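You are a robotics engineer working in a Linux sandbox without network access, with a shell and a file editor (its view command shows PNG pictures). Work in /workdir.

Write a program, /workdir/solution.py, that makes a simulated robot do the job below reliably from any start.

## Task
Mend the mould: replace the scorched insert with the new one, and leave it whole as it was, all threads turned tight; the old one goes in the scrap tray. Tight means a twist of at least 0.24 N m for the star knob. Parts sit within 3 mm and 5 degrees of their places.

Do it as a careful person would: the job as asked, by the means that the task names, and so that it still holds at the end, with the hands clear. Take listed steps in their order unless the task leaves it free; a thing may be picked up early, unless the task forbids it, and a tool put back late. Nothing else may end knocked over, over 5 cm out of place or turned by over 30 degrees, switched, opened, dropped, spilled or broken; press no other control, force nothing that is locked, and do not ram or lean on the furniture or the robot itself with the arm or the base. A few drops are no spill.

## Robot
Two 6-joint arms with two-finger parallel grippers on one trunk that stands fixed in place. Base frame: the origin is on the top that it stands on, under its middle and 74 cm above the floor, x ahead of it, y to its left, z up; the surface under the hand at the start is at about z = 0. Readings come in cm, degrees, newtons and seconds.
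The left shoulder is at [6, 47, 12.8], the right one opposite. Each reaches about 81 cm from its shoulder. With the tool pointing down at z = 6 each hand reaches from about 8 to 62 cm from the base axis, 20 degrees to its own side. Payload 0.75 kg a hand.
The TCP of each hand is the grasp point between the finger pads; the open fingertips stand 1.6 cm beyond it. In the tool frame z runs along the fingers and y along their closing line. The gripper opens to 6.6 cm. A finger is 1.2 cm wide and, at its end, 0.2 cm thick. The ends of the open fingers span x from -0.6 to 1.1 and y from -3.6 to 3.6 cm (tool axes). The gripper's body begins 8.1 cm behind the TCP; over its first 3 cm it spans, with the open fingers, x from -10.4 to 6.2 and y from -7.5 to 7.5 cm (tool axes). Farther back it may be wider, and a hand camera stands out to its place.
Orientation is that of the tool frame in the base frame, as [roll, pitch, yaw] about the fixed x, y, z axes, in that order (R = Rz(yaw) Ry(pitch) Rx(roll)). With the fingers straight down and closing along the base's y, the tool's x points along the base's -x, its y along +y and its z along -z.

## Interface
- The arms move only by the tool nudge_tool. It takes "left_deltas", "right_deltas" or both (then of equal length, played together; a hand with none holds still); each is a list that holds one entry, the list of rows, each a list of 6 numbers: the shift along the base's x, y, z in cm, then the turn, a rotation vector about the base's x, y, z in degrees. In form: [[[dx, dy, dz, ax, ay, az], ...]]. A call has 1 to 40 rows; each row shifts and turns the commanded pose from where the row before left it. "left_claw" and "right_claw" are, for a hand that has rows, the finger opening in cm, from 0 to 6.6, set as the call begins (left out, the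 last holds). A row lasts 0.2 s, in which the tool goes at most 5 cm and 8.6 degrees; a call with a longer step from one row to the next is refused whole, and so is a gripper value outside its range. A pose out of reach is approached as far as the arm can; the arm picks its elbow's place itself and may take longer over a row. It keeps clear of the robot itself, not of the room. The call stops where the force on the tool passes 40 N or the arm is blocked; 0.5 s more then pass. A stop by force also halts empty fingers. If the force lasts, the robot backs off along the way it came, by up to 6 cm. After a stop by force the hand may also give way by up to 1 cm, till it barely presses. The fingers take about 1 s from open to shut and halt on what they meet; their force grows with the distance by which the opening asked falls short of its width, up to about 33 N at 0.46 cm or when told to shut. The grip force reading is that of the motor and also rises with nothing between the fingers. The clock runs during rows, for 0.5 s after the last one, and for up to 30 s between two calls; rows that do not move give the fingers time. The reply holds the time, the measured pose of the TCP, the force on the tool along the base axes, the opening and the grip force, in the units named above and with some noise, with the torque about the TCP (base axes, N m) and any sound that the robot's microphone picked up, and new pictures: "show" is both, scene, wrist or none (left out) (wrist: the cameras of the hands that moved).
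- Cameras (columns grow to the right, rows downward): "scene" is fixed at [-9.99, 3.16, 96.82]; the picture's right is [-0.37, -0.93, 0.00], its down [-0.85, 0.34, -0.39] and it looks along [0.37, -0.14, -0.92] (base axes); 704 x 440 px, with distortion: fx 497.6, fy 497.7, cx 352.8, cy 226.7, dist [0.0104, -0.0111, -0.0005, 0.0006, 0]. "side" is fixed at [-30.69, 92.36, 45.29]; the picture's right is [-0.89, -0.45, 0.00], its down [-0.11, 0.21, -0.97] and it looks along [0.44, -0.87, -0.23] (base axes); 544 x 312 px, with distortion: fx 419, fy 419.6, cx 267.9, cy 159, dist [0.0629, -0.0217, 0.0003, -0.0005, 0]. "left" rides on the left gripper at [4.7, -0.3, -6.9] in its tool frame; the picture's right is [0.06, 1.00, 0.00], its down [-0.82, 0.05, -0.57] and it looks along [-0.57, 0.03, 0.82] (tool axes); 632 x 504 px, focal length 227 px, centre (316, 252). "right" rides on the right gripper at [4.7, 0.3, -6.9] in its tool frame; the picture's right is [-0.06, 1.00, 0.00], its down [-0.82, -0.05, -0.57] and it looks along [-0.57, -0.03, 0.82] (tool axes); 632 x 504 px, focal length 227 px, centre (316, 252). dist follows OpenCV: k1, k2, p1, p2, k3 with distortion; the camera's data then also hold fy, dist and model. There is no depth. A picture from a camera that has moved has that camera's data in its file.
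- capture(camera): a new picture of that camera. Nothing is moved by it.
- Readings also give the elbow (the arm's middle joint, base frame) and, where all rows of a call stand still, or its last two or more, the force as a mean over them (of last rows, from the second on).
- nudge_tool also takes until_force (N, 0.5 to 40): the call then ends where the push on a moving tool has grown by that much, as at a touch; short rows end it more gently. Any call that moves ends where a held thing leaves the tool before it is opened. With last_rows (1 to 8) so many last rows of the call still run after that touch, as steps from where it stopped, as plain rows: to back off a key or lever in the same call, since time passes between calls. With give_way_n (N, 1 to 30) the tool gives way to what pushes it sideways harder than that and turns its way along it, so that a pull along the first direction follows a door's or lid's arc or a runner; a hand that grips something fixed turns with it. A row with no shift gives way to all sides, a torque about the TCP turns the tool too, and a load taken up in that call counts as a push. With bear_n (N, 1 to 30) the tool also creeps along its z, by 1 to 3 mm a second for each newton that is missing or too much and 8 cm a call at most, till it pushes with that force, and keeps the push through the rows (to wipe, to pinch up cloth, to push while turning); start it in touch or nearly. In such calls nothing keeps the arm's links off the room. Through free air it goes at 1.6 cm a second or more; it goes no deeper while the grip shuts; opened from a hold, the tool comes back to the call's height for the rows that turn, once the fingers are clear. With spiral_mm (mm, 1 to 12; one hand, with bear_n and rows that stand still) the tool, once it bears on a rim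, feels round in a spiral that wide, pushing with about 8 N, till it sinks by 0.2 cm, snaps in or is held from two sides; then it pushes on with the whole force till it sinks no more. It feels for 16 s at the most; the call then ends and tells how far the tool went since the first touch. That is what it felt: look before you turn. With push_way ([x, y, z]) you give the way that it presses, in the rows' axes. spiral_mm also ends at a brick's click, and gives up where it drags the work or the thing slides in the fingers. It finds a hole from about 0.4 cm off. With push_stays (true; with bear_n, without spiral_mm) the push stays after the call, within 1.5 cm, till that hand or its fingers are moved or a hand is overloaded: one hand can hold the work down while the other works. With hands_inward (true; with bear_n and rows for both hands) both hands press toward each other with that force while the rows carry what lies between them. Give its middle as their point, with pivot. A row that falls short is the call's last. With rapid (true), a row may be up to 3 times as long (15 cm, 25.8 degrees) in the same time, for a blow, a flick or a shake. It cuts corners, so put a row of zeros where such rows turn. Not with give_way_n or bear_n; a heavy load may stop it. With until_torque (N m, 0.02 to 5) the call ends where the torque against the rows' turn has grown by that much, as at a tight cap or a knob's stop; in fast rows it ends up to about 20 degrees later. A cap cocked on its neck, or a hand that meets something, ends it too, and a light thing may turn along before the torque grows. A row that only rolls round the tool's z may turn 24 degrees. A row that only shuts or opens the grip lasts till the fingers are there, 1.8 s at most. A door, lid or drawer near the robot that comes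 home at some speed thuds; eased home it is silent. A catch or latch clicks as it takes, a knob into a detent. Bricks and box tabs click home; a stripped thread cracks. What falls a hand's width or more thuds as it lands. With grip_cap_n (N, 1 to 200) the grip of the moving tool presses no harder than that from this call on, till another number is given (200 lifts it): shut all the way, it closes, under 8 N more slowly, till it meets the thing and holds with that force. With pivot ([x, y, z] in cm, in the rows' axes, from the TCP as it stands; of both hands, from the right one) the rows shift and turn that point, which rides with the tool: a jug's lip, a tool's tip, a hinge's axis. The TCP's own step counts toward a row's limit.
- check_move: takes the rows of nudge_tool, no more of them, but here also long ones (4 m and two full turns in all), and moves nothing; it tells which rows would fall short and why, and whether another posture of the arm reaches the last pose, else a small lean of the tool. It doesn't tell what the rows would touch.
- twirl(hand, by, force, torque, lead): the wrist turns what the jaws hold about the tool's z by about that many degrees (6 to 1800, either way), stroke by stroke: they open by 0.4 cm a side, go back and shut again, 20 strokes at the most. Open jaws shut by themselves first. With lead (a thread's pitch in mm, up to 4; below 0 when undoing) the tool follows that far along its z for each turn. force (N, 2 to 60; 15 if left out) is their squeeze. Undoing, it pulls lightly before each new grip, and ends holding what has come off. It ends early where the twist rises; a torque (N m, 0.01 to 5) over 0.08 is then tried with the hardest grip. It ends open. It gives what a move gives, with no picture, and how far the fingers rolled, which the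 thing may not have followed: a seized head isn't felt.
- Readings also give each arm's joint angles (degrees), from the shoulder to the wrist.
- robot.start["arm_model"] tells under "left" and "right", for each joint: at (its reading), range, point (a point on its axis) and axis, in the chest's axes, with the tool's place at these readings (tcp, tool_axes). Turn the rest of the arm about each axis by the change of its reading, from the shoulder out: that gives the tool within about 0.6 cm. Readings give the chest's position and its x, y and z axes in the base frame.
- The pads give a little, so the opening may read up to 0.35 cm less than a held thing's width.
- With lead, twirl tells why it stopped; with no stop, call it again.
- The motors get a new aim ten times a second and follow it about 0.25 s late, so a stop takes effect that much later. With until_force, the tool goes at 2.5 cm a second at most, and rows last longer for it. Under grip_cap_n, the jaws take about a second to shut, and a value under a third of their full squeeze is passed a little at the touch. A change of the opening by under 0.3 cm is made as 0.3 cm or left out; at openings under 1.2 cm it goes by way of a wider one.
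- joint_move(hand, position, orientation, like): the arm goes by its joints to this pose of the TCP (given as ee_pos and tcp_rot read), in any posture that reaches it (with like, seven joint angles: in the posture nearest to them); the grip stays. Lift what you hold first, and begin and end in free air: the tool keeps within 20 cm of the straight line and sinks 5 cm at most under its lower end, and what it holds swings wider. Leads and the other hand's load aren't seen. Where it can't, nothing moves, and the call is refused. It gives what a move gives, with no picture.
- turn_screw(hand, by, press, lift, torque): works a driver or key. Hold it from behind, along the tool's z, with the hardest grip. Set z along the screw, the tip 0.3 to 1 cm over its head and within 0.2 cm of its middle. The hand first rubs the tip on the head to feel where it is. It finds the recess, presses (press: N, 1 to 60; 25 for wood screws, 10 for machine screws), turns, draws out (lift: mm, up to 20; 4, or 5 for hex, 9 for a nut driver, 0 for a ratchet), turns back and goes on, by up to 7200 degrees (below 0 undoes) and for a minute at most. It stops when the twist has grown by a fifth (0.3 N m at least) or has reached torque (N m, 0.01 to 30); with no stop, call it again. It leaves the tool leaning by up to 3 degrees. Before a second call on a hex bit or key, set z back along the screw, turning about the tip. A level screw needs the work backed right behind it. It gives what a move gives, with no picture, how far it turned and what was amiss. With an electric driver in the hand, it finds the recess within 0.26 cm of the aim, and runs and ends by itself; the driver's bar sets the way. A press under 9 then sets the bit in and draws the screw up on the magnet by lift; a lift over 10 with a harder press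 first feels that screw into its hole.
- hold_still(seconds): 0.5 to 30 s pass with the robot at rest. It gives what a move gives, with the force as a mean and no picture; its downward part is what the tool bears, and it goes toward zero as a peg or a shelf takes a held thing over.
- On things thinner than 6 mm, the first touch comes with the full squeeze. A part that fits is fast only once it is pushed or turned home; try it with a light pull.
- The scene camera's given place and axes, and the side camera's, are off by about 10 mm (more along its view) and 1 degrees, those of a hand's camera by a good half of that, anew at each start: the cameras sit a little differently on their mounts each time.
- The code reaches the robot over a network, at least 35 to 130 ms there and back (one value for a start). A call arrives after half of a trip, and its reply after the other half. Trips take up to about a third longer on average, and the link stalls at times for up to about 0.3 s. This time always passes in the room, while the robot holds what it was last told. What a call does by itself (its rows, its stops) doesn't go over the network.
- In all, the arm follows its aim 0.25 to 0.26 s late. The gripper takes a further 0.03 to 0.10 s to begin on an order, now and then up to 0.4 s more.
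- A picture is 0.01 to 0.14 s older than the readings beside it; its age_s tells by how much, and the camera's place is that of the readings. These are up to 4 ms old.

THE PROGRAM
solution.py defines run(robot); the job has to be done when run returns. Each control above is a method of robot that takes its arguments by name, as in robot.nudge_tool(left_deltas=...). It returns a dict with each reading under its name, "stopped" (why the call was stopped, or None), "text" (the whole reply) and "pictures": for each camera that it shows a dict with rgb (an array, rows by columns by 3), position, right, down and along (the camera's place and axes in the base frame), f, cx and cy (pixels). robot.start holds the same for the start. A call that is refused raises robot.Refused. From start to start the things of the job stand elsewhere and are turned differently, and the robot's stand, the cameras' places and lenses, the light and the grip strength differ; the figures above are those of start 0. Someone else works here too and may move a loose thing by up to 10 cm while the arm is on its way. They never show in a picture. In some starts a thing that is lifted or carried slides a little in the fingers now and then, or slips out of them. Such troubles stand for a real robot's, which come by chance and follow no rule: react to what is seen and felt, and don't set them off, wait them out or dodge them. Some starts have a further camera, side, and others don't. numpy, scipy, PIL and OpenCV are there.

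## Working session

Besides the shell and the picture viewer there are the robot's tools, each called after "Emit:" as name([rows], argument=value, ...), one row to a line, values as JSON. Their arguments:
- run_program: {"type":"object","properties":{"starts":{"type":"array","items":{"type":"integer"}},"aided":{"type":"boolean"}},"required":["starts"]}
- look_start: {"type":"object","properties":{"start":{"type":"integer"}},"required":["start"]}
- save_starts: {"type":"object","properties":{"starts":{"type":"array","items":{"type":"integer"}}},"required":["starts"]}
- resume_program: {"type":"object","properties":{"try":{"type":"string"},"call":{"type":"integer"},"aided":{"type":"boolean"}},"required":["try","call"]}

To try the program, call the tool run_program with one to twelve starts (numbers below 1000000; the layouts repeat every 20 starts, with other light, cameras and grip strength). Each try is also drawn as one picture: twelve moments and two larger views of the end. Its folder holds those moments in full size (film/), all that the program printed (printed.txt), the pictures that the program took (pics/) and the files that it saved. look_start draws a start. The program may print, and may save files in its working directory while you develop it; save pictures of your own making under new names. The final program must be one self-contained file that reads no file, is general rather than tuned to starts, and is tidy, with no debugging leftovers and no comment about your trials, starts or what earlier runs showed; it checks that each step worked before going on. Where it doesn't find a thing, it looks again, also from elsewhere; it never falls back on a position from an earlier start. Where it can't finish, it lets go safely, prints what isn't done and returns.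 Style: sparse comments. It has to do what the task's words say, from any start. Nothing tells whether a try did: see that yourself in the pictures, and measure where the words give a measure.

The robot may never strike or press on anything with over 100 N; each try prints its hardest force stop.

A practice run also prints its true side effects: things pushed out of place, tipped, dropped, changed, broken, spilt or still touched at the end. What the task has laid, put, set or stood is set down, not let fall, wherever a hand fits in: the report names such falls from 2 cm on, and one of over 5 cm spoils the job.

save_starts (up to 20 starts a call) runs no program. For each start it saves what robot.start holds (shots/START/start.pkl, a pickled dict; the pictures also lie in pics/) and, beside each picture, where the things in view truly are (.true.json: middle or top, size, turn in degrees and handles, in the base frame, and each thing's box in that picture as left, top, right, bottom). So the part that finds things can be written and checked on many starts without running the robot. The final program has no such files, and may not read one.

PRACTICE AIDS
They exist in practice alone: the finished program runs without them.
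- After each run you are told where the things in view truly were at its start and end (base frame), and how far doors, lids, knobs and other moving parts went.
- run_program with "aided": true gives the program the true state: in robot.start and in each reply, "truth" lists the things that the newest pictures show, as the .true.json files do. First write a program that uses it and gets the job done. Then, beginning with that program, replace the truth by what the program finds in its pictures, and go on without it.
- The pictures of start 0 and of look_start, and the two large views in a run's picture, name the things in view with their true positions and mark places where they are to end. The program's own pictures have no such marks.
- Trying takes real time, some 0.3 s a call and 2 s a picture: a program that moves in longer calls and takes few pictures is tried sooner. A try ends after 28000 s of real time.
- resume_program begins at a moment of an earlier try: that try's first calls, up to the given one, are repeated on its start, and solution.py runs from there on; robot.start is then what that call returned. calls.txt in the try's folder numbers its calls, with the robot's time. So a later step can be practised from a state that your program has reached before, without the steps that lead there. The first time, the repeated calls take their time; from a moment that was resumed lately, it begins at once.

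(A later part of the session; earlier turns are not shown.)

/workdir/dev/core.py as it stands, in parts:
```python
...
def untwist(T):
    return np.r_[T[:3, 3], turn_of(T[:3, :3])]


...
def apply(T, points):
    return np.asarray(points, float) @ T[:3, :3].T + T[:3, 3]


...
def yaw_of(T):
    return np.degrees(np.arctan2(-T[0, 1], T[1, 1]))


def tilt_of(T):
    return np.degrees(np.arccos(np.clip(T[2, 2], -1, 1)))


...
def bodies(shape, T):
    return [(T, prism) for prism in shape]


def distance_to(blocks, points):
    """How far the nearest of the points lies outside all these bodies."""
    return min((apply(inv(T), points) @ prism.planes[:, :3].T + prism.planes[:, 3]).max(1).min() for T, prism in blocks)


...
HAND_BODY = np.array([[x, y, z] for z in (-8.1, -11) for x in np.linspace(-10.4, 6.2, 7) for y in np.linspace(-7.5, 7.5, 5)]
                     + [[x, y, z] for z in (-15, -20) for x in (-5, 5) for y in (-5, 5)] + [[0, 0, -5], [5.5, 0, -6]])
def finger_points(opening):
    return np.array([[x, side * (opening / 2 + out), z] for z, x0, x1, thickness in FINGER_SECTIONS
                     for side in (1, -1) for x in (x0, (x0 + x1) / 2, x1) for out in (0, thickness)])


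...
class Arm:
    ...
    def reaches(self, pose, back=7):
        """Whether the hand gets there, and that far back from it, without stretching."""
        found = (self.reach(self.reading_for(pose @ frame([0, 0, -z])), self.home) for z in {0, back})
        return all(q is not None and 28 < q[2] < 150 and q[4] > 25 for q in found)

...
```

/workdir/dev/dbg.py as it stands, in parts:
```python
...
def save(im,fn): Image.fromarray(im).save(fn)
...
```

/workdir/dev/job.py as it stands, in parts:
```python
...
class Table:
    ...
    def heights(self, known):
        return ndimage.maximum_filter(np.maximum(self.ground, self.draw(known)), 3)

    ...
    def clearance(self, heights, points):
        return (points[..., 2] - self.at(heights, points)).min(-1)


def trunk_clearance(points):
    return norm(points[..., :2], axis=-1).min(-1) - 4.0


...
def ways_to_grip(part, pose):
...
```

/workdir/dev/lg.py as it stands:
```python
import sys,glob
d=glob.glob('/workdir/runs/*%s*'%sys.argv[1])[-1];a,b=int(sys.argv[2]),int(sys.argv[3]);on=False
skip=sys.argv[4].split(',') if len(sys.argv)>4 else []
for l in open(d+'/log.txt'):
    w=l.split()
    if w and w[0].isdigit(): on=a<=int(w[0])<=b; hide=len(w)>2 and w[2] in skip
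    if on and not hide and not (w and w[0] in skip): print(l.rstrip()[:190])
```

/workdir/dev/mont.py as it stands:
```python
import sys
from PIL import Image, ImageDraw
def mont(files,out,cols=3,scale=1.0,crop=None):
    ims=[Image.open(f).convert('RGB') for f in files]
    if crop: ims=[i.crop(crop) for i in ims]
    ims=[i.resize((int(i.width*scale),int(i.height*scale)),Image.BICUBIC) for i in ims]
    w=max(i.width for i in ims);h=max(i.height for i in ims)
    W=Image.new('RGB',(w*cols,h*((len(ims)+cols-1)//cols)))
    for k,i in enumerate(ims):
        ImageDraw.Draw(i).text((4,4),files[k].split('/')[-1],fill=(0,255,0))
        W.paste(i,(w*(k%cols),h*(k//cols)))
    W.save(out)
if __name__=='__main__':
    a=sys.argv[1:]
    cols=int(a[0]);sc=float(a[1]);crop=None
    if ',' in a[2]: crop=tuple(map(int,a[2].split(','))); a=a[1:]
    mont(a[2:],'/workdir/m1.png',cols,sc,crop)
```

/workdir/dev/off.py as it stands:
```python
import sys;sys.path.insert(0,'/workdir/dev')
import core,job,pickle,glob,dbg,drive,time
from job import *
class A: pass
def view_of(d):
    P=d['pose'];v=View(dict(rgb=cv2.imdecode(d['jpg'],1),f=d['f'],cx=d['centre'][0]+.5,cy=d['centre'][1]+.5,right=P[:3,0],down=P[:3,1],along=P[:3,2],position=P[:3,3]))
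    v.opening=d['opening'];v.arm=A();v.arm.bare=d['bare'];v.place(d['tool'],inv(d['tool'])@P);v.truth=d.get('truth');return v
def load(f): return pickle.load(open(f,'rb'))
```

Emit:
run_program(starts=[77,78,79,80,81,82,83,84,85,63,68,70], aided=true)

```text
start 77: the program ran to its end; ended at 683 s after 308 calls; force stops 0; side effects: none; picture: runs/022_start77/film.png
truly, at the start (base frame, cm): insert middle [29.1, -14.6, 1.2], turned -177.0 degrees; mould top plate middle [21.0, -6.0, 5.6], turned -90.0 degrees; star knob middle [21.0, 1.4, 6.3], turned -90.0 degrees; star knob middle [21.0, -13.4, 6.3], turned -90.0 degrees; scrap tray top [19.0, -29.0, 0.4], turned -20.0 degrees; stock box middle [56.5, 44.6, 7.5], turned -92.0 degrees; stock box middle [56.5, 45.0, 2.5], turned -85.0 degrees; scrap tray middle [19.0, -29.0, 1.4], turned -20.0 degrees; leaflet middle [45.5, -15.3, 13.3], turned -82.0 degrees; stock jar middle [56.8, -49.0, 5.5], turned 130.0 degrees; stock jar middle [58.0, -59.0, 5.5], turned 90.0 degrees; mould bolster middle [21.0, -6.0, 3.1], turned -90.0 degrees
truly, at the end (base frame, cm): insert middle [21.0, -1.8, 2.6], turned -90.0 degrees; insert middle [21.0, -4.6, 2.6], turned -90.0 degrees; insert middle [21.0, -7.4, 2.6], turned -90.0 degrees; insert middle [21.0, -10.2, 2.6], turned -90.0 degrees; mould top plate middle [10.8, -5.4, 1.8], turned -89.0 degrees; star knob middle [21.4, 9.5, 1.2], turned 26.0 degrees; star knob middle [24.4, -20.3, 1.2], turned 10.0 degrees; scorched insert middle [19.1, -28.5, 1.6], turned -110.0 degrees; scrap tray top [19.0, -28.9, 0.4], turned -20.0 degrees; mould bolster middle [21.0, -6.0, 3.1], turned -90.0 degrees; scrap tray middle [19.0, -28.9, 1.4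], turned -20.0 degrees; leaflet middle [45.5, -15.3, 13.3], turned -82.0 degrees; stock box middle [56.5, 44.6, 7.5], turned -92.0 degrees; stock box middle [56.5, 45.0, 2.5], turned -85.0 degrees

start 78: the program ran to its end; ended at 1313 s after 795 calls; force stops 0; side effects: none; picture: runs/022_start78/film.png
truly, at the start (base frame, cm): insert middle [21.6, 13.7, 1.2], turned -134.0 degrees; mould top plate middle [31.0, 4.0, 5.6], turned -90.0 degrees; star knob middle [31.0, 11.4, 6.3], turned -90.0 degrees; star knob middle [31.0, -3.4, 6.3], turned -90.0 degrees; scrap tray top [32.3, -21.5, 0.4], turned 21.0 degrees; scrap tray middle [32.3, -21.5, 1.4], turned 21.0 degrees; leaflet middle [48.5, 10.6, 13.3], turned -92.0 degrees; mould bolster middle [31.0, 4.0, 3.1], turned -90.0 degrees
truly, at the end (base frame, cm): insert middle [31.1, 2.8, 2.6], turned 91.0 degrees; mould top plate middle [31.1, 4.2, 5.6], turned -89.0 degrees; star knob middle [30.9, 11.6, 6.4], turned 77.0 degrees; star knob middle [31.2, -3.2, 6.3], turned 3.0 degrees; scorched insert middle [32.0, -21.3, 1.6], turned -68.0 degrees; scrap tray top [32.3, -21.5, 0.4], turned 21.0 degrees; mould bolster middle [31.1, 4.2, 3.1], turned -89.0 degrees; leaflet middle [48.5, 10.6, 13.3], turned -92.0 degrees; scrap tray middle [32.3, -21.5, 1.4], turned 21.0 degrees

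start 79: the program ran to its end; ended at 1026 s after 674 calls; force stops 0; side effects: none; picture: runs/022_start79/film.png
truly, at the start (base frame, cm): insert middle [26.0, -1.8, 2.6], turned -90.0 degrees; insert middle [26.0, -4.6, 2.6], turned -90.0 degrees; insert middle [21.7, -19.9, 1.2], turned 130.0 degrees; insert middle [26.0, -10.2, 2.6], turned -90.0 degrees; mould top plate middle [26.0, -6.0, 5.6], turned -90.0 degrees; star knob middle [26.0, 1.4, 6.3], turned -90.0 degrees; star knob middle [26.0, -13.4, 6.3], turned -90.0 degrees; scorched insert middle [26.0, -7.4, 2.6], turned -90.0 degrees; scrap tray top [31.4, -31.4, 0.4], turned -63.0 degrees; mould bolster middle [26.0, -6.0, 3.1], turned -90.0 degrees; scrap tray middle [31.4, -31.4, 1.4], turned -63.0 degrees; leaflet middle [53.7, 1.0, 13.3], turned -77.0 degrees; stock jar middle [61.8, -49.0, 5.5], turned 130.0 degrees
truly, at the end (base frame, cm): insert middle [26.0, -1.8, 2.6], turned -90.0 degrees; insert middle [26.0, -4.6, 2.6], turned -90.0 degrees; insert middle [26.0, -7.4, 2.6], turned -90.0 degrees; insert middle [26.0, -10.2, 2.6], turned -90.0 degrees; mould top plate middle [26.0, -6.1, 5.6], turned -90.0 degrees; star knob middle [26.0, 1.4, 6.4], turned -5.0 degrees; star knob middle [25.9, -13.4, 6.3], turned 74.0 degrees; scorched insert middle [31.1, -31.6, 1.6], turned -154.0 degrees; scrap tray top [31.4, -31.4, 0.4], turned -63.0 degrees; scrap tray middle [31.4, -31.4, 1.4], turned -63.0 degrees; mould bolster middle [26.0, -6.0, 3.1], turned -90.0 degrees

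start 80: the program ran to its end; ended at 908 s after 576 calls; force stops 0; side effects: none; picture: runs/022_start80/film.png
truly, at the start (base frame, cm): insert middle [14.7, -15.0, 1.2], turned 101.0 degrees; mould top plate middle [21.0, -1.0, 5.6], turned -90.0 degrees; star knob middle [21.0, 6.4, 6.3], turned -90.0 degrees; star knob middle [21.0, -8.4, 6.3], turned -90.0 degrees; scrap tray top [25.6, -27.3, 0.4], turned -100.0 degrees; leaflet middle [46.4, -2.2, 13.3], turned -102.0 degrees; mould bolster middle [21.0, -1.0, 3.1], turned -90.0 degrees; stock jar middle [56.8, -44.0, 5.5], turned 130.0 degrees; stock jar middle [58.0, -54.0, 5.5], turned 90.0 degrees; scrap tray middle [25.6, -27.3, 1.4], turned -100.0 degrees
truly, at the end (base frame, cm): insert middle [21.1, -2.2, 2.6], turned 90.0 degrees; mould top plate middle [21.1, -0.8, 5.6], turned -90.0 degrees; star knob middle [21.0, 6.6, 6.4], turned 85.0 degrees; star knob middle [21.2, -8.2, 6.3], turned 13.0 degrees; scorched insert middle [25.7, -27.1, 1.6], turned -10.0 degrees; scrap tray top [25.6, -27.3, 0.4], turned -100.0 degrees; scrap tray middle [25.6, -27.3, 1.4], turned -100.0 degrees; mould bolster middle [21.1, -0.8, 3.1], turned -90.0 degrees; stock jar middle [56.8, -44.0, 5.5], turned 130.0 degrees; leaflet middle [46.4, -2.2, 13.3], turned -102.0 degrees; stock box middle [56.5, 49.6, 7.5], turned -92.0 degrees

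start 81: the program ran to its end; ended at 966 s after 608 calls; force stops 0; side effects: none; picture: runs/022_start81/film.png
truly, at the start (base frame, cm): insert middle [21.0, -1.8, 2.6], turned -90.0 degrees; insert middle [21.0, -4.6, 2.6], turned -90.0 degrees; insert middle [19.8, -20.0, 1.2], turned 106.0 degrees; insert middle [21.0, -10.2, 2.6], turned -90.0 degrees; mould top plate middle [21.0, -6.0, 5.6], turned -90.0 degrees; star knob middle [21.0, 1.4, 6.3], turned -90.0 degrees; star knob middle [21.0, -13.4, 6.3], turned -90.0 degrees; scorched insert middle [21.0, -7.4, 2.6], turned -90.0 degrees; scrap tray top [25.5, -34.6, 0.4], turned 9.0 degrees; stock box middle [56.5, 44.6, 7.5], turned -92.0 degrees; scrap tray middle [25.5, -34.6, 1.4], turned 9.0 degrees; stock box middle [56.5, 45.0, 2.5], turned -85.0 degrees; stock jar middle [56.8, -49.0, 5.5], turned 130.0 degrees; mould bolster middle [21.0, -6.0, 3.1], turned -90.0 degrees; stock jar middle [58.0, -59.0, 5.5], turned 90.0 degrees; leaflet middle [41.9, -1.4, 13.3], turned -95.0 degrees
truly, at the end (base frame, cm): insert middle [20.8, -2.1, 2.6], turned -92.0 degrees; insert middle [20.7, -4.9, 2.6], turned -92.0 degrees; insert middle [20.6, -7.8, 2.6], turned 88.0 degrees; insert middle [20.5, -10.5, 2.6], turned -92.0 degrees; mould top plate middle [20.7, -6.4, 5.6], turned -92.0 degrees; star knob middle [20.9, 1.0, 6.4], turned -14.0 degrees; star knob middle [20.4, -13.8, 6.3], turned 39.0 degrees; scorched insert middle [25.5, -35.2, 1.6], turned -82.0 degrees; scrap tray top [25.5, -34.6, 0.4], turned 9.0 degrees; scrap tray middle [25.5, -34.6, 1.4], turned 9.0 degrees; mould bolster middle [20.6, -6.4, 3.1], turned -92.0 degrees; leaflet middle [41.9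, -1.4, 13.3], turned -95.0 degrees; stock box middle [56.5, 44.6, 7.5], turned -92.0 degrees; stock box middle [56.5, 45.0, 2.5], turned -85.0 degrees

start 82: the program ran to its end; ended at 974 s after 633 calls; force stops 0; side effects: none; picture: runs/022_start82/film.png
truly, at the start (base frame, cm): insert middle [26.0, 8.2, 2.6], turned -90.0 degrees; insert middle [26.0, 5.4, 2.6], turned -90.0 degrees; insert middle [8.1, 5.8, 1.2], turned -127.0 degrees; insert middle [26.0, -0.2, 2.6], turned -90.0 degrees; mould top plate middle [26.0, 4.0, 5.6], turned -90.0 degrees; star knob middle [26.0, 11.4, 6.3], turned -90.0 degrees; star knob middle [26.0, -3.4, 6.3], turned -90.0 degrees; scorched insert middle [26.0, 2.6, 2.6], turned -90.0 degrees; scrap tray top [26.9, -15.0, 0.4], turned -71.0 degrees; leaflet middle [49.1, 9.4, 13.3], turned -96.0 degrees; mould bolster middle [26.0, 4.0, 3.1], turned -90.0 degrees; scrap tray middle [26.9, -15.0, 1.4], turned -71.0 degrees; stock jar middle [61.8, -39.0, 5.5], turned 130.0 degrees
truly, at the end (base frame, cm): insert middle [26.0, 8.4, 2.6], turned -89.0 degrees; insert middle [26.0, 5.6, 2.6], turned -89.0 degrees; insert middle [26.1, 2.8, 2.6], turned 91.0 degrees; insert middle [26.1, 0.0, 2.6], turned -89.0 degrees; mould top plate middle [26.0, 4.1, 5.6], turned -89.0 degrees; star knob middle [25.9, 11.5, 6.4], turned 13.0 degrees; star knob middle [26.1, -3.3, 6.3], turned 14.0 degrees; scorched insert middle [26.8, -15.1, 1.6], turned -162.0 degrees; scrap tray top [26.9, -15.0, 0.4], turned -71.0 degrees; scrap tray middle [26.9, -15.0, 1.4], turned -71.0 degrees; mould bolster middle [26.0, 4.1, 3.1], turned -89.0 degrees; leaflet middle [49.1, 9.4, 13.3], turned -96.0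 degrees

start 83: the program ran to its end; ended at 932 s after 570 calls; force stops 0; side effects: none; picture: runs/022_start83/film.png
truly, at the start (base frame, cm): insert middle [21.0, 20.0, 1.2], turned -179.0 degrees; mould top plate middle [16.0, 4.0, 5.6], turned -90.0 degrees; star knob middle [16.0, 11.4, 6.3], turned -90.0 degrees; star knob middle [16.0, -3.4, 6.3], turned -90.0 degrees; scrap tray top [10.6, -19.9, 0.4], turned -84.0 degrees; leaflet middle [37.7, 14.4, 13.3], turned -94.0 degrees; mould bolster middle [16.0, 4.0, 3.1], turned -90.0 degrees; scrap tray middle [10.6, -19.9, 1.4], turned -84.0 degrees; stock box middle [51.5, 54.6, 7.5], turned -92.0 degrees; stock jar middle [51.8, -39.0, 5.5], turned 130.0 degrees; stock box middle [51.5, 55.0, 2.5], turned -85.0 degrees
truly, at the end (base frame, cm): insert middle [16.0, 2.6, 2.6], turned 90.0 degrees; mould top plate middle [16.1, 4.1, 5.6], turned -90.0 degrees; star knob middle [16.0, 11.4, 6.4], turned 29.0 degrees; star knob middle [16.0, -3.4, 6.3], turned 111.0 degrees; scorched insert middle [10.4, -19.8, 1.6], turned -174.0 degrees; scrap tray top [10.6, -19.9, 0.4], turned -84.0 degrees; scrap tray middle [10.6, -19.9, 1.4], turned -84.0 degrees; leaflet middle [37.7, 14.4, 13.3], turned -94.0 degrees; mould bolster middle [16.0, 4.0, 3.1], turned -90.0 degrees; stock jar middle [51.8, -39.0, 5.5], turned 130.0 degrees; stock jar middle [53.0, -49.0, 5.5], turned 90.0 degrees; stock box middle [51.5, 54.6, 7.5], turned -92.0 degrees; stock box middle [51.5, 55.0, 2.5], turned -85.0 degrees

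start 84: the program ran to its end; ended at 961 s after 596 calls; force stops 0; side effects: none; picture: runs/022_start84/film.png
truly, at the start (base frame, cm): insert middle [16.0, 5.4, 2.6], turned -90.0 degrees; insert middle [9.0, -25.2, 1.2], turned 131.0 degrees; insert middle [16.0, -0.2, 2.6], turned -90.0 degrees; mould top plate middle [16.0, 4.0, 5.6], turned -90.0 degrees; star knob middle [16.0, 11.4, 6.3], turned -90.0 degrees; star knob middle [16.0, -3.4, 6.3], turned -90.0 degrees; scorched insert middle [16.0, 2.6, 2.6], turned -90.0 degrees; scrap tray top [22.5, -15.6, 0.4], turned -147.0 degrees; leaflet middle [47.6, 2.4, 13.3], turned -89.0 degrees; mould bolster middle [16.0, 4.0, 3.1], turned -90.0 degrees; stock jar middle [51.8, -39.0, 5.5], turned 130.0 degrees; scrap tray middle [22.5, -15.6, 1.4], turned -147.0 degrees; stock jar middle [53.0, -49.0, 5.5], turned 90.0 degrees
truly, at the end (base frame, cm): insert middle [16.0, 5.5, 2.6], turned -90.0 degrees; insert middle [16.0, 2.7, 2.6], turned -90.0 degrees; insert middle [16.0, -0.1, 2.6], turned -90.0 degrees; mould top plate middle [16.1, 4.1, 5.6], turned -90.0 degrees; star knob middle [16.0, 11.5, 6.4], turned -25.0 degrees; star knob middle [16.0, -3.3, 6.3], turned 55.0 degrees; scorched insert middle [22.5, -15.8, 1.6], turned -58.0 degrees; scrap tray top [22.5, -15.6, 0.4], turned -147.0 degrees; scrap tray middle [22.5, -15.6, 1.4], turned -147.0 degrees; mould bolster middle [16.0, 4.1, 3.1], turned -90.0 degrees; stock jar middle [51.8, -39.0, 5.5], turned 130.0 degrees; stock box middle [51.5, 54.6, 7.5], turned -92.0 degrees; stock jar middle [53.0, -49.0, 5.5], turned 90.0 degrees; stock box middle [51.5, 55.0, 2.5], turned -85.0 degrees; leaflet middle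 [47.6, 2.4, 13.3], turned -89.0 degrees

start 85: the program ran to its end; ended at 993 s after 625 calls; force stops 0; side effects: none; picture: runs/022_start85/film.png
truly, at the start (base frame, cm): insert middle [31.0, -1.8, 2.6], turned -90.0 degrees; insert middle [18.2, -10.9, 1.2], turned -13.0 degrees; mould top plate middle [31.0, -6.0, 5.6], turned -90.0 degrees; star knob middle [31.0, 1.4, 6.3], turned -90.0 degrees; star knob middle [31.0, -13.4, 6.3], turned -90.0 degrees; scrap tray top [26.4, -24.5, 0.4], turned -61.0 degrees; mould bolster middle [31.0, -6.0, 3.1], turned -90.0 degrees; scrap tray middle [26.4, -24.5, 1.4], turned -61.0 degrees; leaflet middle [61.2, -2.2, 13.3], turned -84.0 degrees
truly, at the end (base frame, cm): insert middle [31.2, -2.0, 2.6], turned -92.0 degrees; insert middle [31.0, -7.6, 2.6], turned 88.0 degrees; mould top plate middle [31.1, -6.2, 5.6], turned -91.0 degrees; star knob middle [31.2, 1.2, 6.4], turned 12.0 degrees; star knob middle [30.8, -13.6, 6.3], turned 58.0 degrees; scorched insert middle [26.1, -24.6, 1.6], turned -151.0 degrees; scrap tray top [26.4, -24.5, 0.4], turned -61.0 degrees; scrap tray middle [26.4, -24.5, 1.4], turned -61.0 degrees; mould bolster middle [31.0, -6.2, 3.1], turned -91.0 degrees

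start 63: the program ran to its end; ended at 931 s after 597 calls; force stops 0; side effects: none; picture: runs/022_start63/film.png
truly, at the start (base frame, cm): insert middle [21.0, 19.9, 1.2], turned -179.0 degrees; mould top plate middle [16.0, 4.0, 5.6], turned -90.0 degrees; star knob middle [16.0, 11.4, 6.3], turned -90.0 degrees; star knob middle [16.0, -3.4, 6.3], turned -90.0 degrees; scrap tray top [10.5, -19.9, 0.4], turned -84.0 degrees; leaflet middle [37.7, 14.4, 13.3], turned -94.0 degrees; mould bolster middle [16.0, 4.0, 3.1], turned -90.0 degrees; scrap tray middle [10.5, -19.9, 1.4], turned -84.0 degrees; stock jar middle [51.8, -39.0, 5.5], turned 130.0 degrees
truly, at the end (base frame, cm): insert middle [15.9, 2.8, 2.6], turned 90.0 degrees; mould top plate middle [16.0, 4.2, 5.6], turned -90.0 degrees; star knob middle [15.9, 11.6, 6.4], turned -7.0 degrees; star knob middle [15.9, -3.2, 6.3], turned 83.0 degrees; scorched insert middle [10.4, -19.8, 1.6], turned -174.0 degrees; scrap tray top [10.5, -19.9, 0.4], turned -84.0 degrees; scrap tray middle [10.5, -19.9, 1.4], turned -84.0 degrees; leaflet middle [37.7, 14.4, 13.3], turned -94.0 degrees; mould bolster middle [15.9, 4.2, 3.1], turned -90.0 degrees; stock jar middle [51.8, -39.0, 5.5], turned 130.0 degrees; stock jar middle [53.0, -49.0, 5.5], turned 90.0 degrees; stock box middle [51.5, 54.6, 7.5], turned -92.0 degrees; stock box middle [51.5, 55.0, 2.5], turned -85.0 degrees

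start 68: the program ran to its end; ended at 932 s after 578 calls; force stops 0; side effects: none; picture: runs/022_start68/film.png
truly, at the start (base frame, cm): insert middle [20.3, -20.6, 1.2], turned 114.0 degrees; mould top plate middle [31.0, -1.0, 5.6], turned -90.0 degrees; star knob middle [31.0, 6.4, 6.3], turned -90.0 degrees; star knob middle [31.0, -8.4, 6.3], turned -90.0 degrees; scrap tray top [36.0, -27.7, 0.4], turned 85.0 degrees; mould bolster middle [31.0, -1.0, 3.1], turned -90.0 degrees; scrap tray middle [36.0, -27.7, 1.4], turned 85.0 degrees; leaflet middle [58.7, 0.4, 13.3], turned -93.0 degrees
truly, at the end (base frame, cm): insert middle [31.2, -2.4, 2.6], turned -90.0 degrees; mould top plate middle [31.2, -1.0, 5.6], turned -90.0 degrees; star knob middle [31.2, 6.4, 6.4], turned 8.0 degrees; star knob middle [31.1, -8.4, 6.3], turned 82.0 degrees; scorched insert middle [35.9, -27.6, 1.6], turned -4.0 degrees; scrap tray top [36.0, -27.7, 0.4], turned 85.0 degrees; scrap tray middle [36.0, -27.7, 1.4], turned 85.0 degrees; mould bolster middle [31.1, -1.0, 3.1], turned -90.0 degrees

start 70: the program ran to its end; ended at 929 s after 589 calls; force stops 0; side effects: none; picture: runs/022_start70/film.png
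truly, at the start (base frame, cm): insert middle [12.7, -4.1, 1.2], turned 80.0 degrees; mould top plate middle [26.0, 4.0, 5.6], turned -90.0 degrees; star knob middle [26.0, 11.4, 6.3], turned -90.0 degrees; star knob middle [26.0, -3.4, 6.3], turned -90.0 degrees; scrap tray top [26.4, -24.4, 0.4], turned -166.0 degrees; mould bolster middle [26.0, 4.0, 3.1], turned -90.0 degrees; scrap tray middle [26.4, -24.4, 1.4], turned -166.0 degrees; leaflet middle [55.2, -5.1, 13.3], turned -86.0 degrees; stock jar middle [61.8, -39.0, 5.5], turned 130.0 degrees
truly, at the end (base frame, cm): insert middle [25.9, 2.8, 2.6], turned 91.0 degrees; mould top plate middle [25.9, 4.1, 5.6], turned -89.0 degrees; star knob middle [25.7, 11.6, 6.4], turned 26.0 degrees; star knob middle [25.9, -3.2, 6.3], turned 7.0 degrees; scorched insert middle [26.5, -24.4, 1.6], turned -76.0 degrees; scrap tray top [26.5, -24.4, 0.4], turned -166.0 degrees; scrap tray middle [26.5, -24.4, 1.4], turned -166.0 degrees; mould bolster middle [25.8, 4.2, 3.1], turned -89.0 degrees
```

```bash
cd /workdir; python3 dev/rep.py 022 | cut -c1-170
```

```text
== 022_start63  597   931 DONE 1181.90
 174   340 inspect left top plate [0.5  0.   3.32] [-0.28 13.71 -1.52] 0.44 273
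 240   436 inspect left new insert [-0.16  0.    3.2 ] [ 0.17 -0.56 -0.23] 0.56 129
 269   467 measure new insert [ 0.01 -0.14 -0.22  0.17  0.43  0.43] 0.38 116 [0.38 0.27]
 590   917 measure star knob [-0.04  0.   -0.13  0.08 -0.45  0.07] 0.34 36 [0.34 0.18]
== 022_start68  578   932 DONE 1175.67
== 022_start70  589   929 DONE 1182.87
  82   185 inspect left star knob [0.09 0.02 2.72] [ 1.47  1.98 97.32] 0.48 75
 198   381 inspect right scorched insert [ 0.03 -0.01  3.11] [-0.03  2.96  0.14] 0.57 131
 585   923 measure star knob [-0.09  0.03 -0.02 -0.5  -0.88  0.2 ] 0.30 34 [0.3  0.18]
== 022_start77 core.Trouble: the top plate is out of reach
 213   403 sight right scrap tray [ 19.04 -28.43  -0.21  -0.03  -0.17 158.72] 0.34 85
 250   454 inspect right new insert [0.08 0.05 2.97] [-0.55  2.78 -0.51] 0.37 131
 265   471 measure new insert [-0.02  0.1  -0.23  0.61  0.08  0.46] 0.43 116 [0.43 0.22]
 272   488 sight right top plate False 0.00 0
 272   488 trouble the top plate is not where it was
 279   498 find top plate 0.50 270
 281   507 trouble the top plate is out of reach
 284   528 find top plate 0.51 270
 286   540 trouble the top plate is out of reach
 289   562 find top plate 0.52 270
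 291   574 trouble the top plate is out of reach
 296   601 find top plate 0.51 270
 298   615 trouble the top plate is out of reach
 301   638 find top plate 0.52 270
 303   650 trouble the top plate is out of reach
 306   672 find top plate 0.51 270
 308   683 trouble the top plate is out of reach
== 022_start78 RuntimeError: too many troubles
 273   464 lower new insert 2.42 1.40
 283   476 lower new insert 2.43 1.40
 285   480 stopped stopped in row 2 (left hand): it sank and bears again, or is held from two sides; the commanded pose is now the measured one
 285   480 spiral 1.25
 290   485 measure new insert [ 0.   -0.11 -0.27  0.03  0.72  0.32] 0.39 115 [0.39 0.29]
 298   500 sight left top plate [18.47 -1.84  0.03  0.1   0.09  0.09] 0.18 287
 298   500 trouble the top plate is not where it was
 308   518 find top plate 0.56 260
 369   640 trouble the star knob has slid in the fingers
 451   771 locate right [ 0.12 -0.08 -0.04 -1.18 -2.17  1.62] change [-0.2  -0.18  0.06 -0.43 -0.54 -0.07] 0.33 424
 453   774 locate right [ 0.1  -0.06 -0.06 -1.23 -2.33  1.68] change [-0.03  0.02 -0.02 -0.05 -0.16  0.06] 0.34 421
 632  1022 measure star knob [-0.01  0.08 -0.18 -0.86  0.18 -0.12] 0.24 37 [0.24 0.27]
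 632  1022 trouble the star knob is not home
 663  1078 trouble the star knob sticks
 696  1137 trouble the star knob sticks
 766  1260 measure star knob [-0.    0.07  0.78 -0.94 -0.28 -0.1 ] 0.26 37 [0.25 0.26]
 766  1260 trouble the star knob is not home
 795  1313 trouble the star knob sticks
== 022_start79  674  1026 DONE 1257.30
 351   573 inspect left star knob [-0.22  0.02  2.4 ] [-0.83 -4.24  9.12] 0.56 74
 351   573 trouble the star knob has slid in the fingers
 373   600 inspect left star knob [0.13 0.03 3.01] [-0.05  2.9   1.92] 0.53 69
 395   626 inspect left star knob [-0.05  0.03  2.32] [0.07 0.79 0.32] 0.52 81
== 022_start80  576   908 DONE 1133.50
 272   470 sight left top plate [  12.7     6.59   -0.12    0.59   -0.48 -179.59] 0.31 203
== 022_start81  608   966 DONE 1196.54
== 022_start82  633   974 DONE 1209.68
 246   434 inspect left new insert [-0.26  0.02  2.  ] [ -0.29 -12.5   -0.39] 0.46 133
 248   437 inspect left new insert [-0.28  0.02  2.06] [ -0.49 -12.42  -0.34] 0.46 132
 267   458 inspect left new insert [0.08 0.01 2.84] [-0.04  1.54 -0.37] 0.45 132
 282   481 lower new insert 2.46 1.40
 376   598 inspect left star knob [0.05 0.01 2.26] [0.12 1.02 0.85] 0.52 77
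 629   968 measure star knob [-0.03  0.07 -0.11 -0.89 -0.34 -0.06] 0.29 35 [0.29 0.31]
== 022_start83  570   932 DONE 1176.85
  84   190 inspect left star knob [0.   0.02 2.75] [ 0.57  1.49 85.63] 0.44 75
 166   345 inspect left top plate [0.04 0.01 3.65] [ 0.07 -0.2  -0.3 ] 0.52 279
 240   451 lower new insert 2.43 1.40
 249   461 lower new insert 2.48 1.40
 251   471 stopped stopped in row 2 (left hand): it sank and bears again, or is held from two sides; the commanded pose is now the measured one
 251   471 spiral 1.27
 379   662 locate right [-0.2   0.21  0.06  2.    0.03 -0.77] change [-0.03 -0.01  0.02  0.03 -0.22 -0.12] 0.34 321
 563   917 measure star knob [ 0.01 -0.03 -0.19  0.46 -0.15  0.08] 0.33 34 [0.33 0.3 ]
== 022_start84  596   961 DONE 1175.62
 263   471 inspect right new insert [0.19 0.02 2.79] [  4.7    0.08 179.71] 0.37 131
 270   479 inspect right new insert [0.07 0.02 2.75] [ -0.13   0.36 179.53] 0.41 131
 270   479 lower new insert 2.56 1.40
 589   946 measure star knob [ 0.01 -0.04 -0.19  0.51  0.07 -0.1 ] 0.32 35 [0.32 0.29]
 592   954 measure star knob [-0.05 -0.02 -0.07  0.06 -0.44  0.08] 0.28 36 [0.28 0.18]
== 022_start85  625   993 DONE 1234.82
 218   420 inspect right scorched insert [-0.11 -0.01  2.93] [-0.11 -1.03  0.39] 0.58 131
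```

```bash
cd /workdir; python3 dev/lg.py 022_start79 335 400 feel,sight,settled,travel | cut -c1-150; python3 dev/lg.py 022_start78 355 400 feel,sight,settled,travel | cut -c1-150
```

```text
 336   549 inspect left star knob [-0.02  0.02  2.39] [-0.43  0.73 10.28] 0.55 77
      true-fit [-0.04 -0.07  0.02] true [26.0, 1.4, 8.4] yaw -5.00 tilt 0 fit tilt 0.41 mould [26. -6.] -0.00
 336   549 locate left [-0.27 -0.1   0.09 -3.67  1.76  5.15] change [ 0.04 -0.01  0.09 -0.09  0.36 -0.08] 0.58 149
 339   553 inspect left star knob [-0.12  0.02  2.39] [-0.61 -1.3   8.95] 0.49 76
      true-fit [-0.07 -0.06 -0.05] true [25.9, 1.4, 7.7] yaw 6.00 tilt 3 fit tilt 1.90 mould [26. -6.] -0.00
 339   553 locate left [-0.26 -0.09  0.07 -3.62  1.95  5.16] change [ 0.01  0.01 -0.02  0.05  0.19  0.01] 0.56 238
 345   560 lower star knob 6.09 6.10
 346   563 started left 2.98 0.00 [0.8 1.9 2.1] 6.08
 351   573 inspect left star knob [-0.22  0.02  2.4 ] [-0.83 -4.24  9.12] 0.56 74
      true-fit [-0.08 -0.09 -0.07] true [26.0, 1.2, 8.9] yaw -5.00 tilt 5 fit tilt 3.09 mould [26. -6.] -0.00
 351   573 locate left [-0.28 -0.08  0.05 -3.93  1.76  5.05] change [-0.02  0.   -0.02 -0.32 -0.18 -0.11] 0.60 149
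 351   573 trouble the star knob has slid in the fingers
 352   574 put left star knob [ 26.    11.     0.     0.     0.   -39.14] 0.00
 354   578 inspect left star knob [-0.19  0.03  2.41] [-0.78 -3.04  8.11] 0.45 73
      true-fit [ 0.01  0.   -0.13] true [25.6, 10.8, 2.3] yaw -7.00 tilt 1 fit tilt 1.11 mould [26. -6.] -0.00
 358   583 lower star knob 0.11 0
 362   587 grasp left star knob [26.   11.03  2.35] -38.60 0.00 3.10 -1 -3.45
 373   600 inspect left star knob [0.13 0.03 3.01] [-0.05  2.9   1.92] 0.53 69
      true-fit [ 0.05 -0.02 -0.09] true [25.7, 10.5, 1.9] yaw -9.00 tilt 2 fit tilt 2.84 mould [26. -6.] -0.00
 373   600 put left star knob [ 26.    11.     0.     0.     0.   -31.92] 0.00
 375   603 inspect left star knob [0.08 0.03 3.09] [-0.03  2.69  1.75] 0.57 69
      true-fit [ 0.01 -0.01  0.07] true [25.7, 10.5, 2.7] yaw -1.00 tilt 1 fit tilt 0.25 mould [26. -6.] -0.00
 380   609 lower star knob 0.02 0
 384   613 grasp left star knob [26.04 11.07  2.35] -31.49 0.00 3.10 -1 -3.47
 395   626 inspect left star knob [-0.05  0.03  2.32] [0.07 0.79 0.32] 0.52 81
      true-fit [-0.03 -0.01  0.01] true [25.6, 10.8, 2.6] yaw -2.00 tilt 0 fit tilt 0.92 mould [26. -6.] -0.00
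 397   630 inspect left star knob [-0.09  0.03  2.37] [0.08 0.5  0.48] 0.56 81
      true-fit [-0.06 -0.01  0.07] true [26.0, 1.5, 8.5] yaw 4.00 tilt 0 fit tilt 0.24 mould [26. -6.] -0.00
 397   630 locate left [-0.27 -0.06 -0.03 -4.05  1.86  5.07] change [ 0.01  0.02 -0.01 -0.12  0.1   0.02] 0.59 144
 399   632 inspect left star knob [-0.1   0.04  2.38] [0.08 0.25 0.91] 0.52 81
      true-fit [-0.09 -0.02  0.12] true [25.9, 1.5, 7.7] yaw 4.00 tilt 0 fit tilt 0.23 mould [26. -6.] -0.00
 399   632 locate left [-0.29 -0.07  0.01 -4.1   1.82  5.1 ] change [-0.02 -0.    0.03 -0.05 -0.04  0.03] 0.60 141
 355   618 locate left [ 0.    0.05  0.16 -1.81  2.76  0.4 ] change [ 0.07 -0.04 -0.02  0.07  0.15 -0.27] 0.52 127
 355   618 measure top plate [ 0.07  0.04 -0.08 -0.35 -0.31  0.35] 0.42 326 [0.42 0.42]
      true-fit [-0.06 -0.05  0.03] true [31.0, 4.0, 5.6] yaw -90.00 tilt 0 fit tilt 0.47 mould [31.  4.] -0.00
 355   618 ===== 8 run on the first star knob real 827.44
 355   618 grasp left star knob [32.24 20.09  2.35] -80.06 0.00 3.10 -1 -3.35
 367   635 inspect left star knob [-0.08 -0.    2.24] [  0.42  -0.08 -61.34] 0.38 93
      true-fit [-0.   -0.21 -0.01] true [32.1, 20.2, 2.6] yaw 11.00 tilt 0 fit tilt 0.11 mould [31.  4.] -0.00
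 369   640 inspect left star knob [-0.15  0.01  2.35] [  0.55  -0.37 -60.47] 0.50 94
      true-fit [-0.26 -0.15  0.14] true [30.8, 11.2, 8.8] yaw 77.00 tilt 0 fit tilt 0.10 mould [31.  4.] -0.00
 369   640 locate left [-0.11 -0.1   0.17 -1.67  1.77  0.77] change [-0.11 -0.14  0.05  0.14 -0.98  0.37] 0.44 317
 369   640 trouble the star knob has slid in the fingers
 370   642 put left star knob [30.5  20.    0.    0.    0.   30.47] 0.00
 372   646 inspect left star knob [-0.09  0.02  2.29] [  0.3   -0.23 -60.55] 0.45 94
      true-fit [ 0.08 -0.02 -0.02] true [30.4, 20.3, 2.7] yaw 62.00 tilt 0 fit tilt 0.20 mould [31.  4.] -0.00
 377   652 lower star knob 0.00 0
 381   656 grasp left star knob [30.43 20.07  2.35] -29.36 0.00 3.10 -1 -3.48
 392   667 inspect left star knob [0.04 0.02 2.29] [ -0.25   0.1  -59.5 ] 0.43 94
      true-fit [ 0.05 -0.04  0.02] true [30.4, 20.3, 2.8] yaw 62.00 tilt 0 fit tilt 0.18 mould [31.  4.] -0.00
 394   671 inspect left star knob [-0.05  0.01  2.37] [  0.15  -0.54 -59.52] 0.48 94
      true-fit [-0.08 -0.03  0.1 ] true [31.0, 11.3, 8.7] yaw 75.00 tilt 1 fit tilt 0.57 mould [31.  4.] -0.00
 394   671 locate left [-0.14 -0.12  0.21 -1.61  1.67  0.86] change [-0.03 -0.03  0.08  0.07 -0.1   0.1 ] 0.46 320
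 396   674 inspect left star knob [-0.03  0.01  2.35] [ -0.02  -0.33 -59.42] 0.44 94
      true-fit [-0.07 -0.05  0.04] true [30.9, 11.3, 7.9] yaw 75.00 tilt 1 fit tilt 0.33 mould [31.  4.] -0.00
 396   674 locate left [-0.12 -0.15  0.24 -1.57  1.58  0.94] change [ 0.01 -0.03  0.03  0.04 -0.09  0.08] 0.46 301
```

```bash
cd /workdir; ls runs/022_start77/*.pkl; cat > dev/t7.py <<'EOF'
from off import *
J=load(sys.argv[1]);p=J.plate;print(untwist(p.pose))
im=cv2.applyColorMap((np.clip(J.table.heights(J.known())/15,0,1)*255).astype(np.uint8),cv2.COLORMAP_JET)[::-1,::-1,::-1]
dbg.save(cv2.resize(im,None,fx=5,fy=5,interpolation=cv2.INTER_NEAREST),'/workdir/m2.png')
arm=J.arms[1];part=p;pose=p.pose
known=[b for b in J.known(part)+bodies(part.shape,pose) if b[1].solid]
for g in list(ways_to_grip(part,pose))[:60]:
    f,b=apply(g.pose,finger_points(g.width+1.2)),apply(g.pose,np.vstack([HAND_BODY,HAND_BODY-[0,0,7]]))
    print('%.0f %.0f tilt %.0f'%(yaw_of(g.pose),180-tilt_of(g.pose),g.tilt),np.array([[distance_to(known,P),J.table.clearance(J.table.ground,P),trunk_clearance(P)] for P in (f,b)]).ravel(),arm.reaches(g.pose),J.arms[0].reaches(g.pose))
EOF
cd dev; python3 t7.py ../runs/022_start77/rc7_281.pkl | head -40; cd ..; python3 dev/mont.py 2 1 m2.png start0/pics/000_scene.png start0/pics/000_side.png runs/022_start77/v/0281_examine.jpg
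```

```text
runs/022_start77/ck0_0.pkl
runs/022_start77/ck1_34.pkl
runs/022_start77/ck2_101.pkl
runs/022_start77/ck3_162.pkl
runs/022_start77/ck4_190.pkl
runs/022_start77/ck5_193.pkl
runs/022_start77/ck6_229.pkl
runs/022_start77/ck7_265.pkl
runs/022_start77/rc7_272.pkl
runs/022_start77/rc7_281.pkl
runs/022_start77/rc7_286.pkl
runs/022_start77/rc7_291.pkl
runs/022_start77/rc7_298.pkl
runs/022_start77/rc7_303.pkl
runs/022_start77/tr7_308.pkl
[  10.46   -4.     -0.15    0.49 -155.57   -0.04]
0 156 tilt -1 [  0.25  -7.95   1.31   4.77 -34.66  -3.69] False False
-180 156 tilt -1 [  0.25  -8.24   1.9    4.77 -34.66  -3.69] False False
0 0 tilt 123 [-0.52 -3.22  3.62  1.59  3.39 -0.83] True True
0 0 tilt 123 [-0.48 -2.72  3.62  1.68  3.89 -0.82] True True
0 12 tilt 135 [-0.67 -3.26  4.38  0.31  3.26  1.18] True True
0 12 tilt 135 [-0.56 -2.78  4.49  0.8   3.75  1.28] True True
0 15 tilt 108 [-0.43 -3.4   2.49  1.96  2.73 -3.56] True True
0 15 tilt 108 [-0.61 -2.92  2.37  2.34  3.21 -3.64] True True
0 24 tilt 147 [-0.71 -3.28  4.56 -1.14  1.46  3.36] True True
0 24 tilt 147 [-0.21 -2.82  4.76 -0.68  1.92  3.57] True True
0 30 tilt 93 [-0.6  -3.52  1.47  2.   -1.42 -3.46] True True
0 30 tilt 93 [-0.31 -3.09  1.24  2.41 -1.62 -3.63] True True
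0 35 tilt 122 [-0.7  -3.26  4.52 -0.95 -1.12  5.45] True True
0 35 tilt 122 [-0.44 -2.85  4.8  -0.9  -0.71  5.73] True True
0 45 tilt 78 [-0.55 -3.58  0.75  2.72 -6.96 -3.43] True True
0 45 tilt 78 [-0.72 -3.22  0.43  3.19 -7.34 -3.65] True True
-27 12 tilt 125 [-0.56 -3.64  4.27  0.54  3.26 -0.01] True True
-27 12 tilt 125 [-0.57 -3.15  4.27  0.44  3.75 -0.01] True True
-27 17 tilt 137 [-0.7  -3.69  5.21 -0.22  2.45  2.04] True True
-27 17 tilt 137 [-0.46 -3.21  5.31 -0.08  2.92  2.13] True True
-27 19 tilt 110 [-0.49 -3.82  2.97  1.04  2.62 -3.92] True True
-27 19 tilt 110 [-0.69 -3.35  2.84  1.51  3.09 -3.91] True True
-27 27 tilt 131 [-0.7  -3.7   5.24 -1.21 -0.15  4.2 ] True True
-27 27 tilt 131 [-0.25 -3.25  5.43 -1.2   0.3   4.4 ] True True
-27 32 tilt 95 [-0.66 -3.94  1.89  1.2  -0.15 -3.59] True True
-27 32 tilt 95 [-0.48 -3.52  1.64  1.54 -0.73 -3.52] True True
-27 37 tilt 120 [-0.72 -3.68  5.19 -1.2  -2.68  5.96] True True
-27 37 tilt 120 [-0.52 -3.28  5.47 -1.01 -2.28  6.26] True True
-27 46 tilt 80 [-0.66 -3.99  1.12  1.56 -5.86 -3.55] True True
-27 46 tilt 80 [-0.63 -3.65  0.76  1.78 -5.52 -3.79] True True
-57 21 tilt 134 [-0.67 -3.94  2.81 -0.51  3.   -1.04] True True
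-57 21 tilt 134 [-0.71 -3.47  2.86 -0.12  3.46 -0.92] True True
-57 24 tilt 146 [-0.72 -3.98  3.94 -1.05  1.01  0.84] True True
-57 24 tilt 146 [-0.22 -3.52  4.08 -1.13  1.47  1.02] True True
-57 26 tilt 119 [-0.48 -4.11  1.49  0.49  1.43 -2.74] True True
-57 26 tilt 119 [-0.55 -3.66  1.42  0.69  1.88 -2.58] True True
-57 31 tilt 122 [-0.71 -3.99  4.26 -1.16 -1.47  2.93] True True
-57 31 tilt 122 [-0.46 -3.57  4.51 -1.25 -1.04  3.18] True True
-57 36 tilt 104 [-0.67 -4.22  0.34  0.47 -0.81 -2.68] False False
```

View /workdir/m1.png

```text
read_image /workdir/m1.png failed: ret.returncode=1, ret.stderr=b'convert: the picture is 7584x2016 pixels; each side may be at most 4096\n'
```

```bash
cd /workdir; python3 dev/lg.py 022_start77 272 282 feel,settled | cut -c1-170; python3 dev/mont.py 1 0.5 runs/022_start77/v/0281_examine.jpg; python3 - <<'EOF'
from PIL import Image
a=Image.open('/workdir/m1.png');b=Image.open('/workdir/m2.png');c=Image.open('/workdir/start0/pics/000_side.png')
im=Image.new('RGB',(max(a.width,b.width+c.width),a.height+b.height));im.paste(a,(0,0));im.paste(b,(0,a.height));im.paste(c,(b.width,a.height));im.save('/workdir/m1.png')
EOF
```

```text
 272   488 sight right top plate False 0.00 0
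 272   488 trouble the top plate is not where it was
 277   495 travel right [11.   -5.88 11.91] [12. -8. 28.] yaw -0.00 z 11.91 0 [11.91 12.41 12.91 13.41]
 279   498 glimpse right [ 0.39  0.31 -0.15  0.61 -1.58  0.07] change [ 0.34  0.1  -0.02  0.33  0.03 -0.81] 0.44 750
 279   498 find top plate 0.50 270
 279   498 travel right [12.51 -7.93 28.11] [14.92 -5.95 13.72] yaw 173.22 z 13.72 2 [55.25 70.7  49.89 15.22]
 281   507 glimpse right [ 0.05  0.31 -0.14  0.26 -1.79  0.56] change [-0.34  0.    0.   -0.36 -0.21  0.49] 0.36 541
 281   507 examine top plate [10.94 -5.47  1.72] [  10.46   -4.     -0.15    0.49 -155.57   -0.04] 155.57 0.54 127
      true-fit [ 1.23 -1.4   3.63] true [10.8, -5.4, 1.8] yaw -89.00 tilt 0 fit tilt 155.57 mould [21. -6.] -0.00
 281   507 trouble the top plate is out of reach
 282   520 travel right [14.62 -6.08 13.17] [12. -8. 28.] yaw -0.00 z 13.17 2 [62.49 53.83 81.24 18.01]
```

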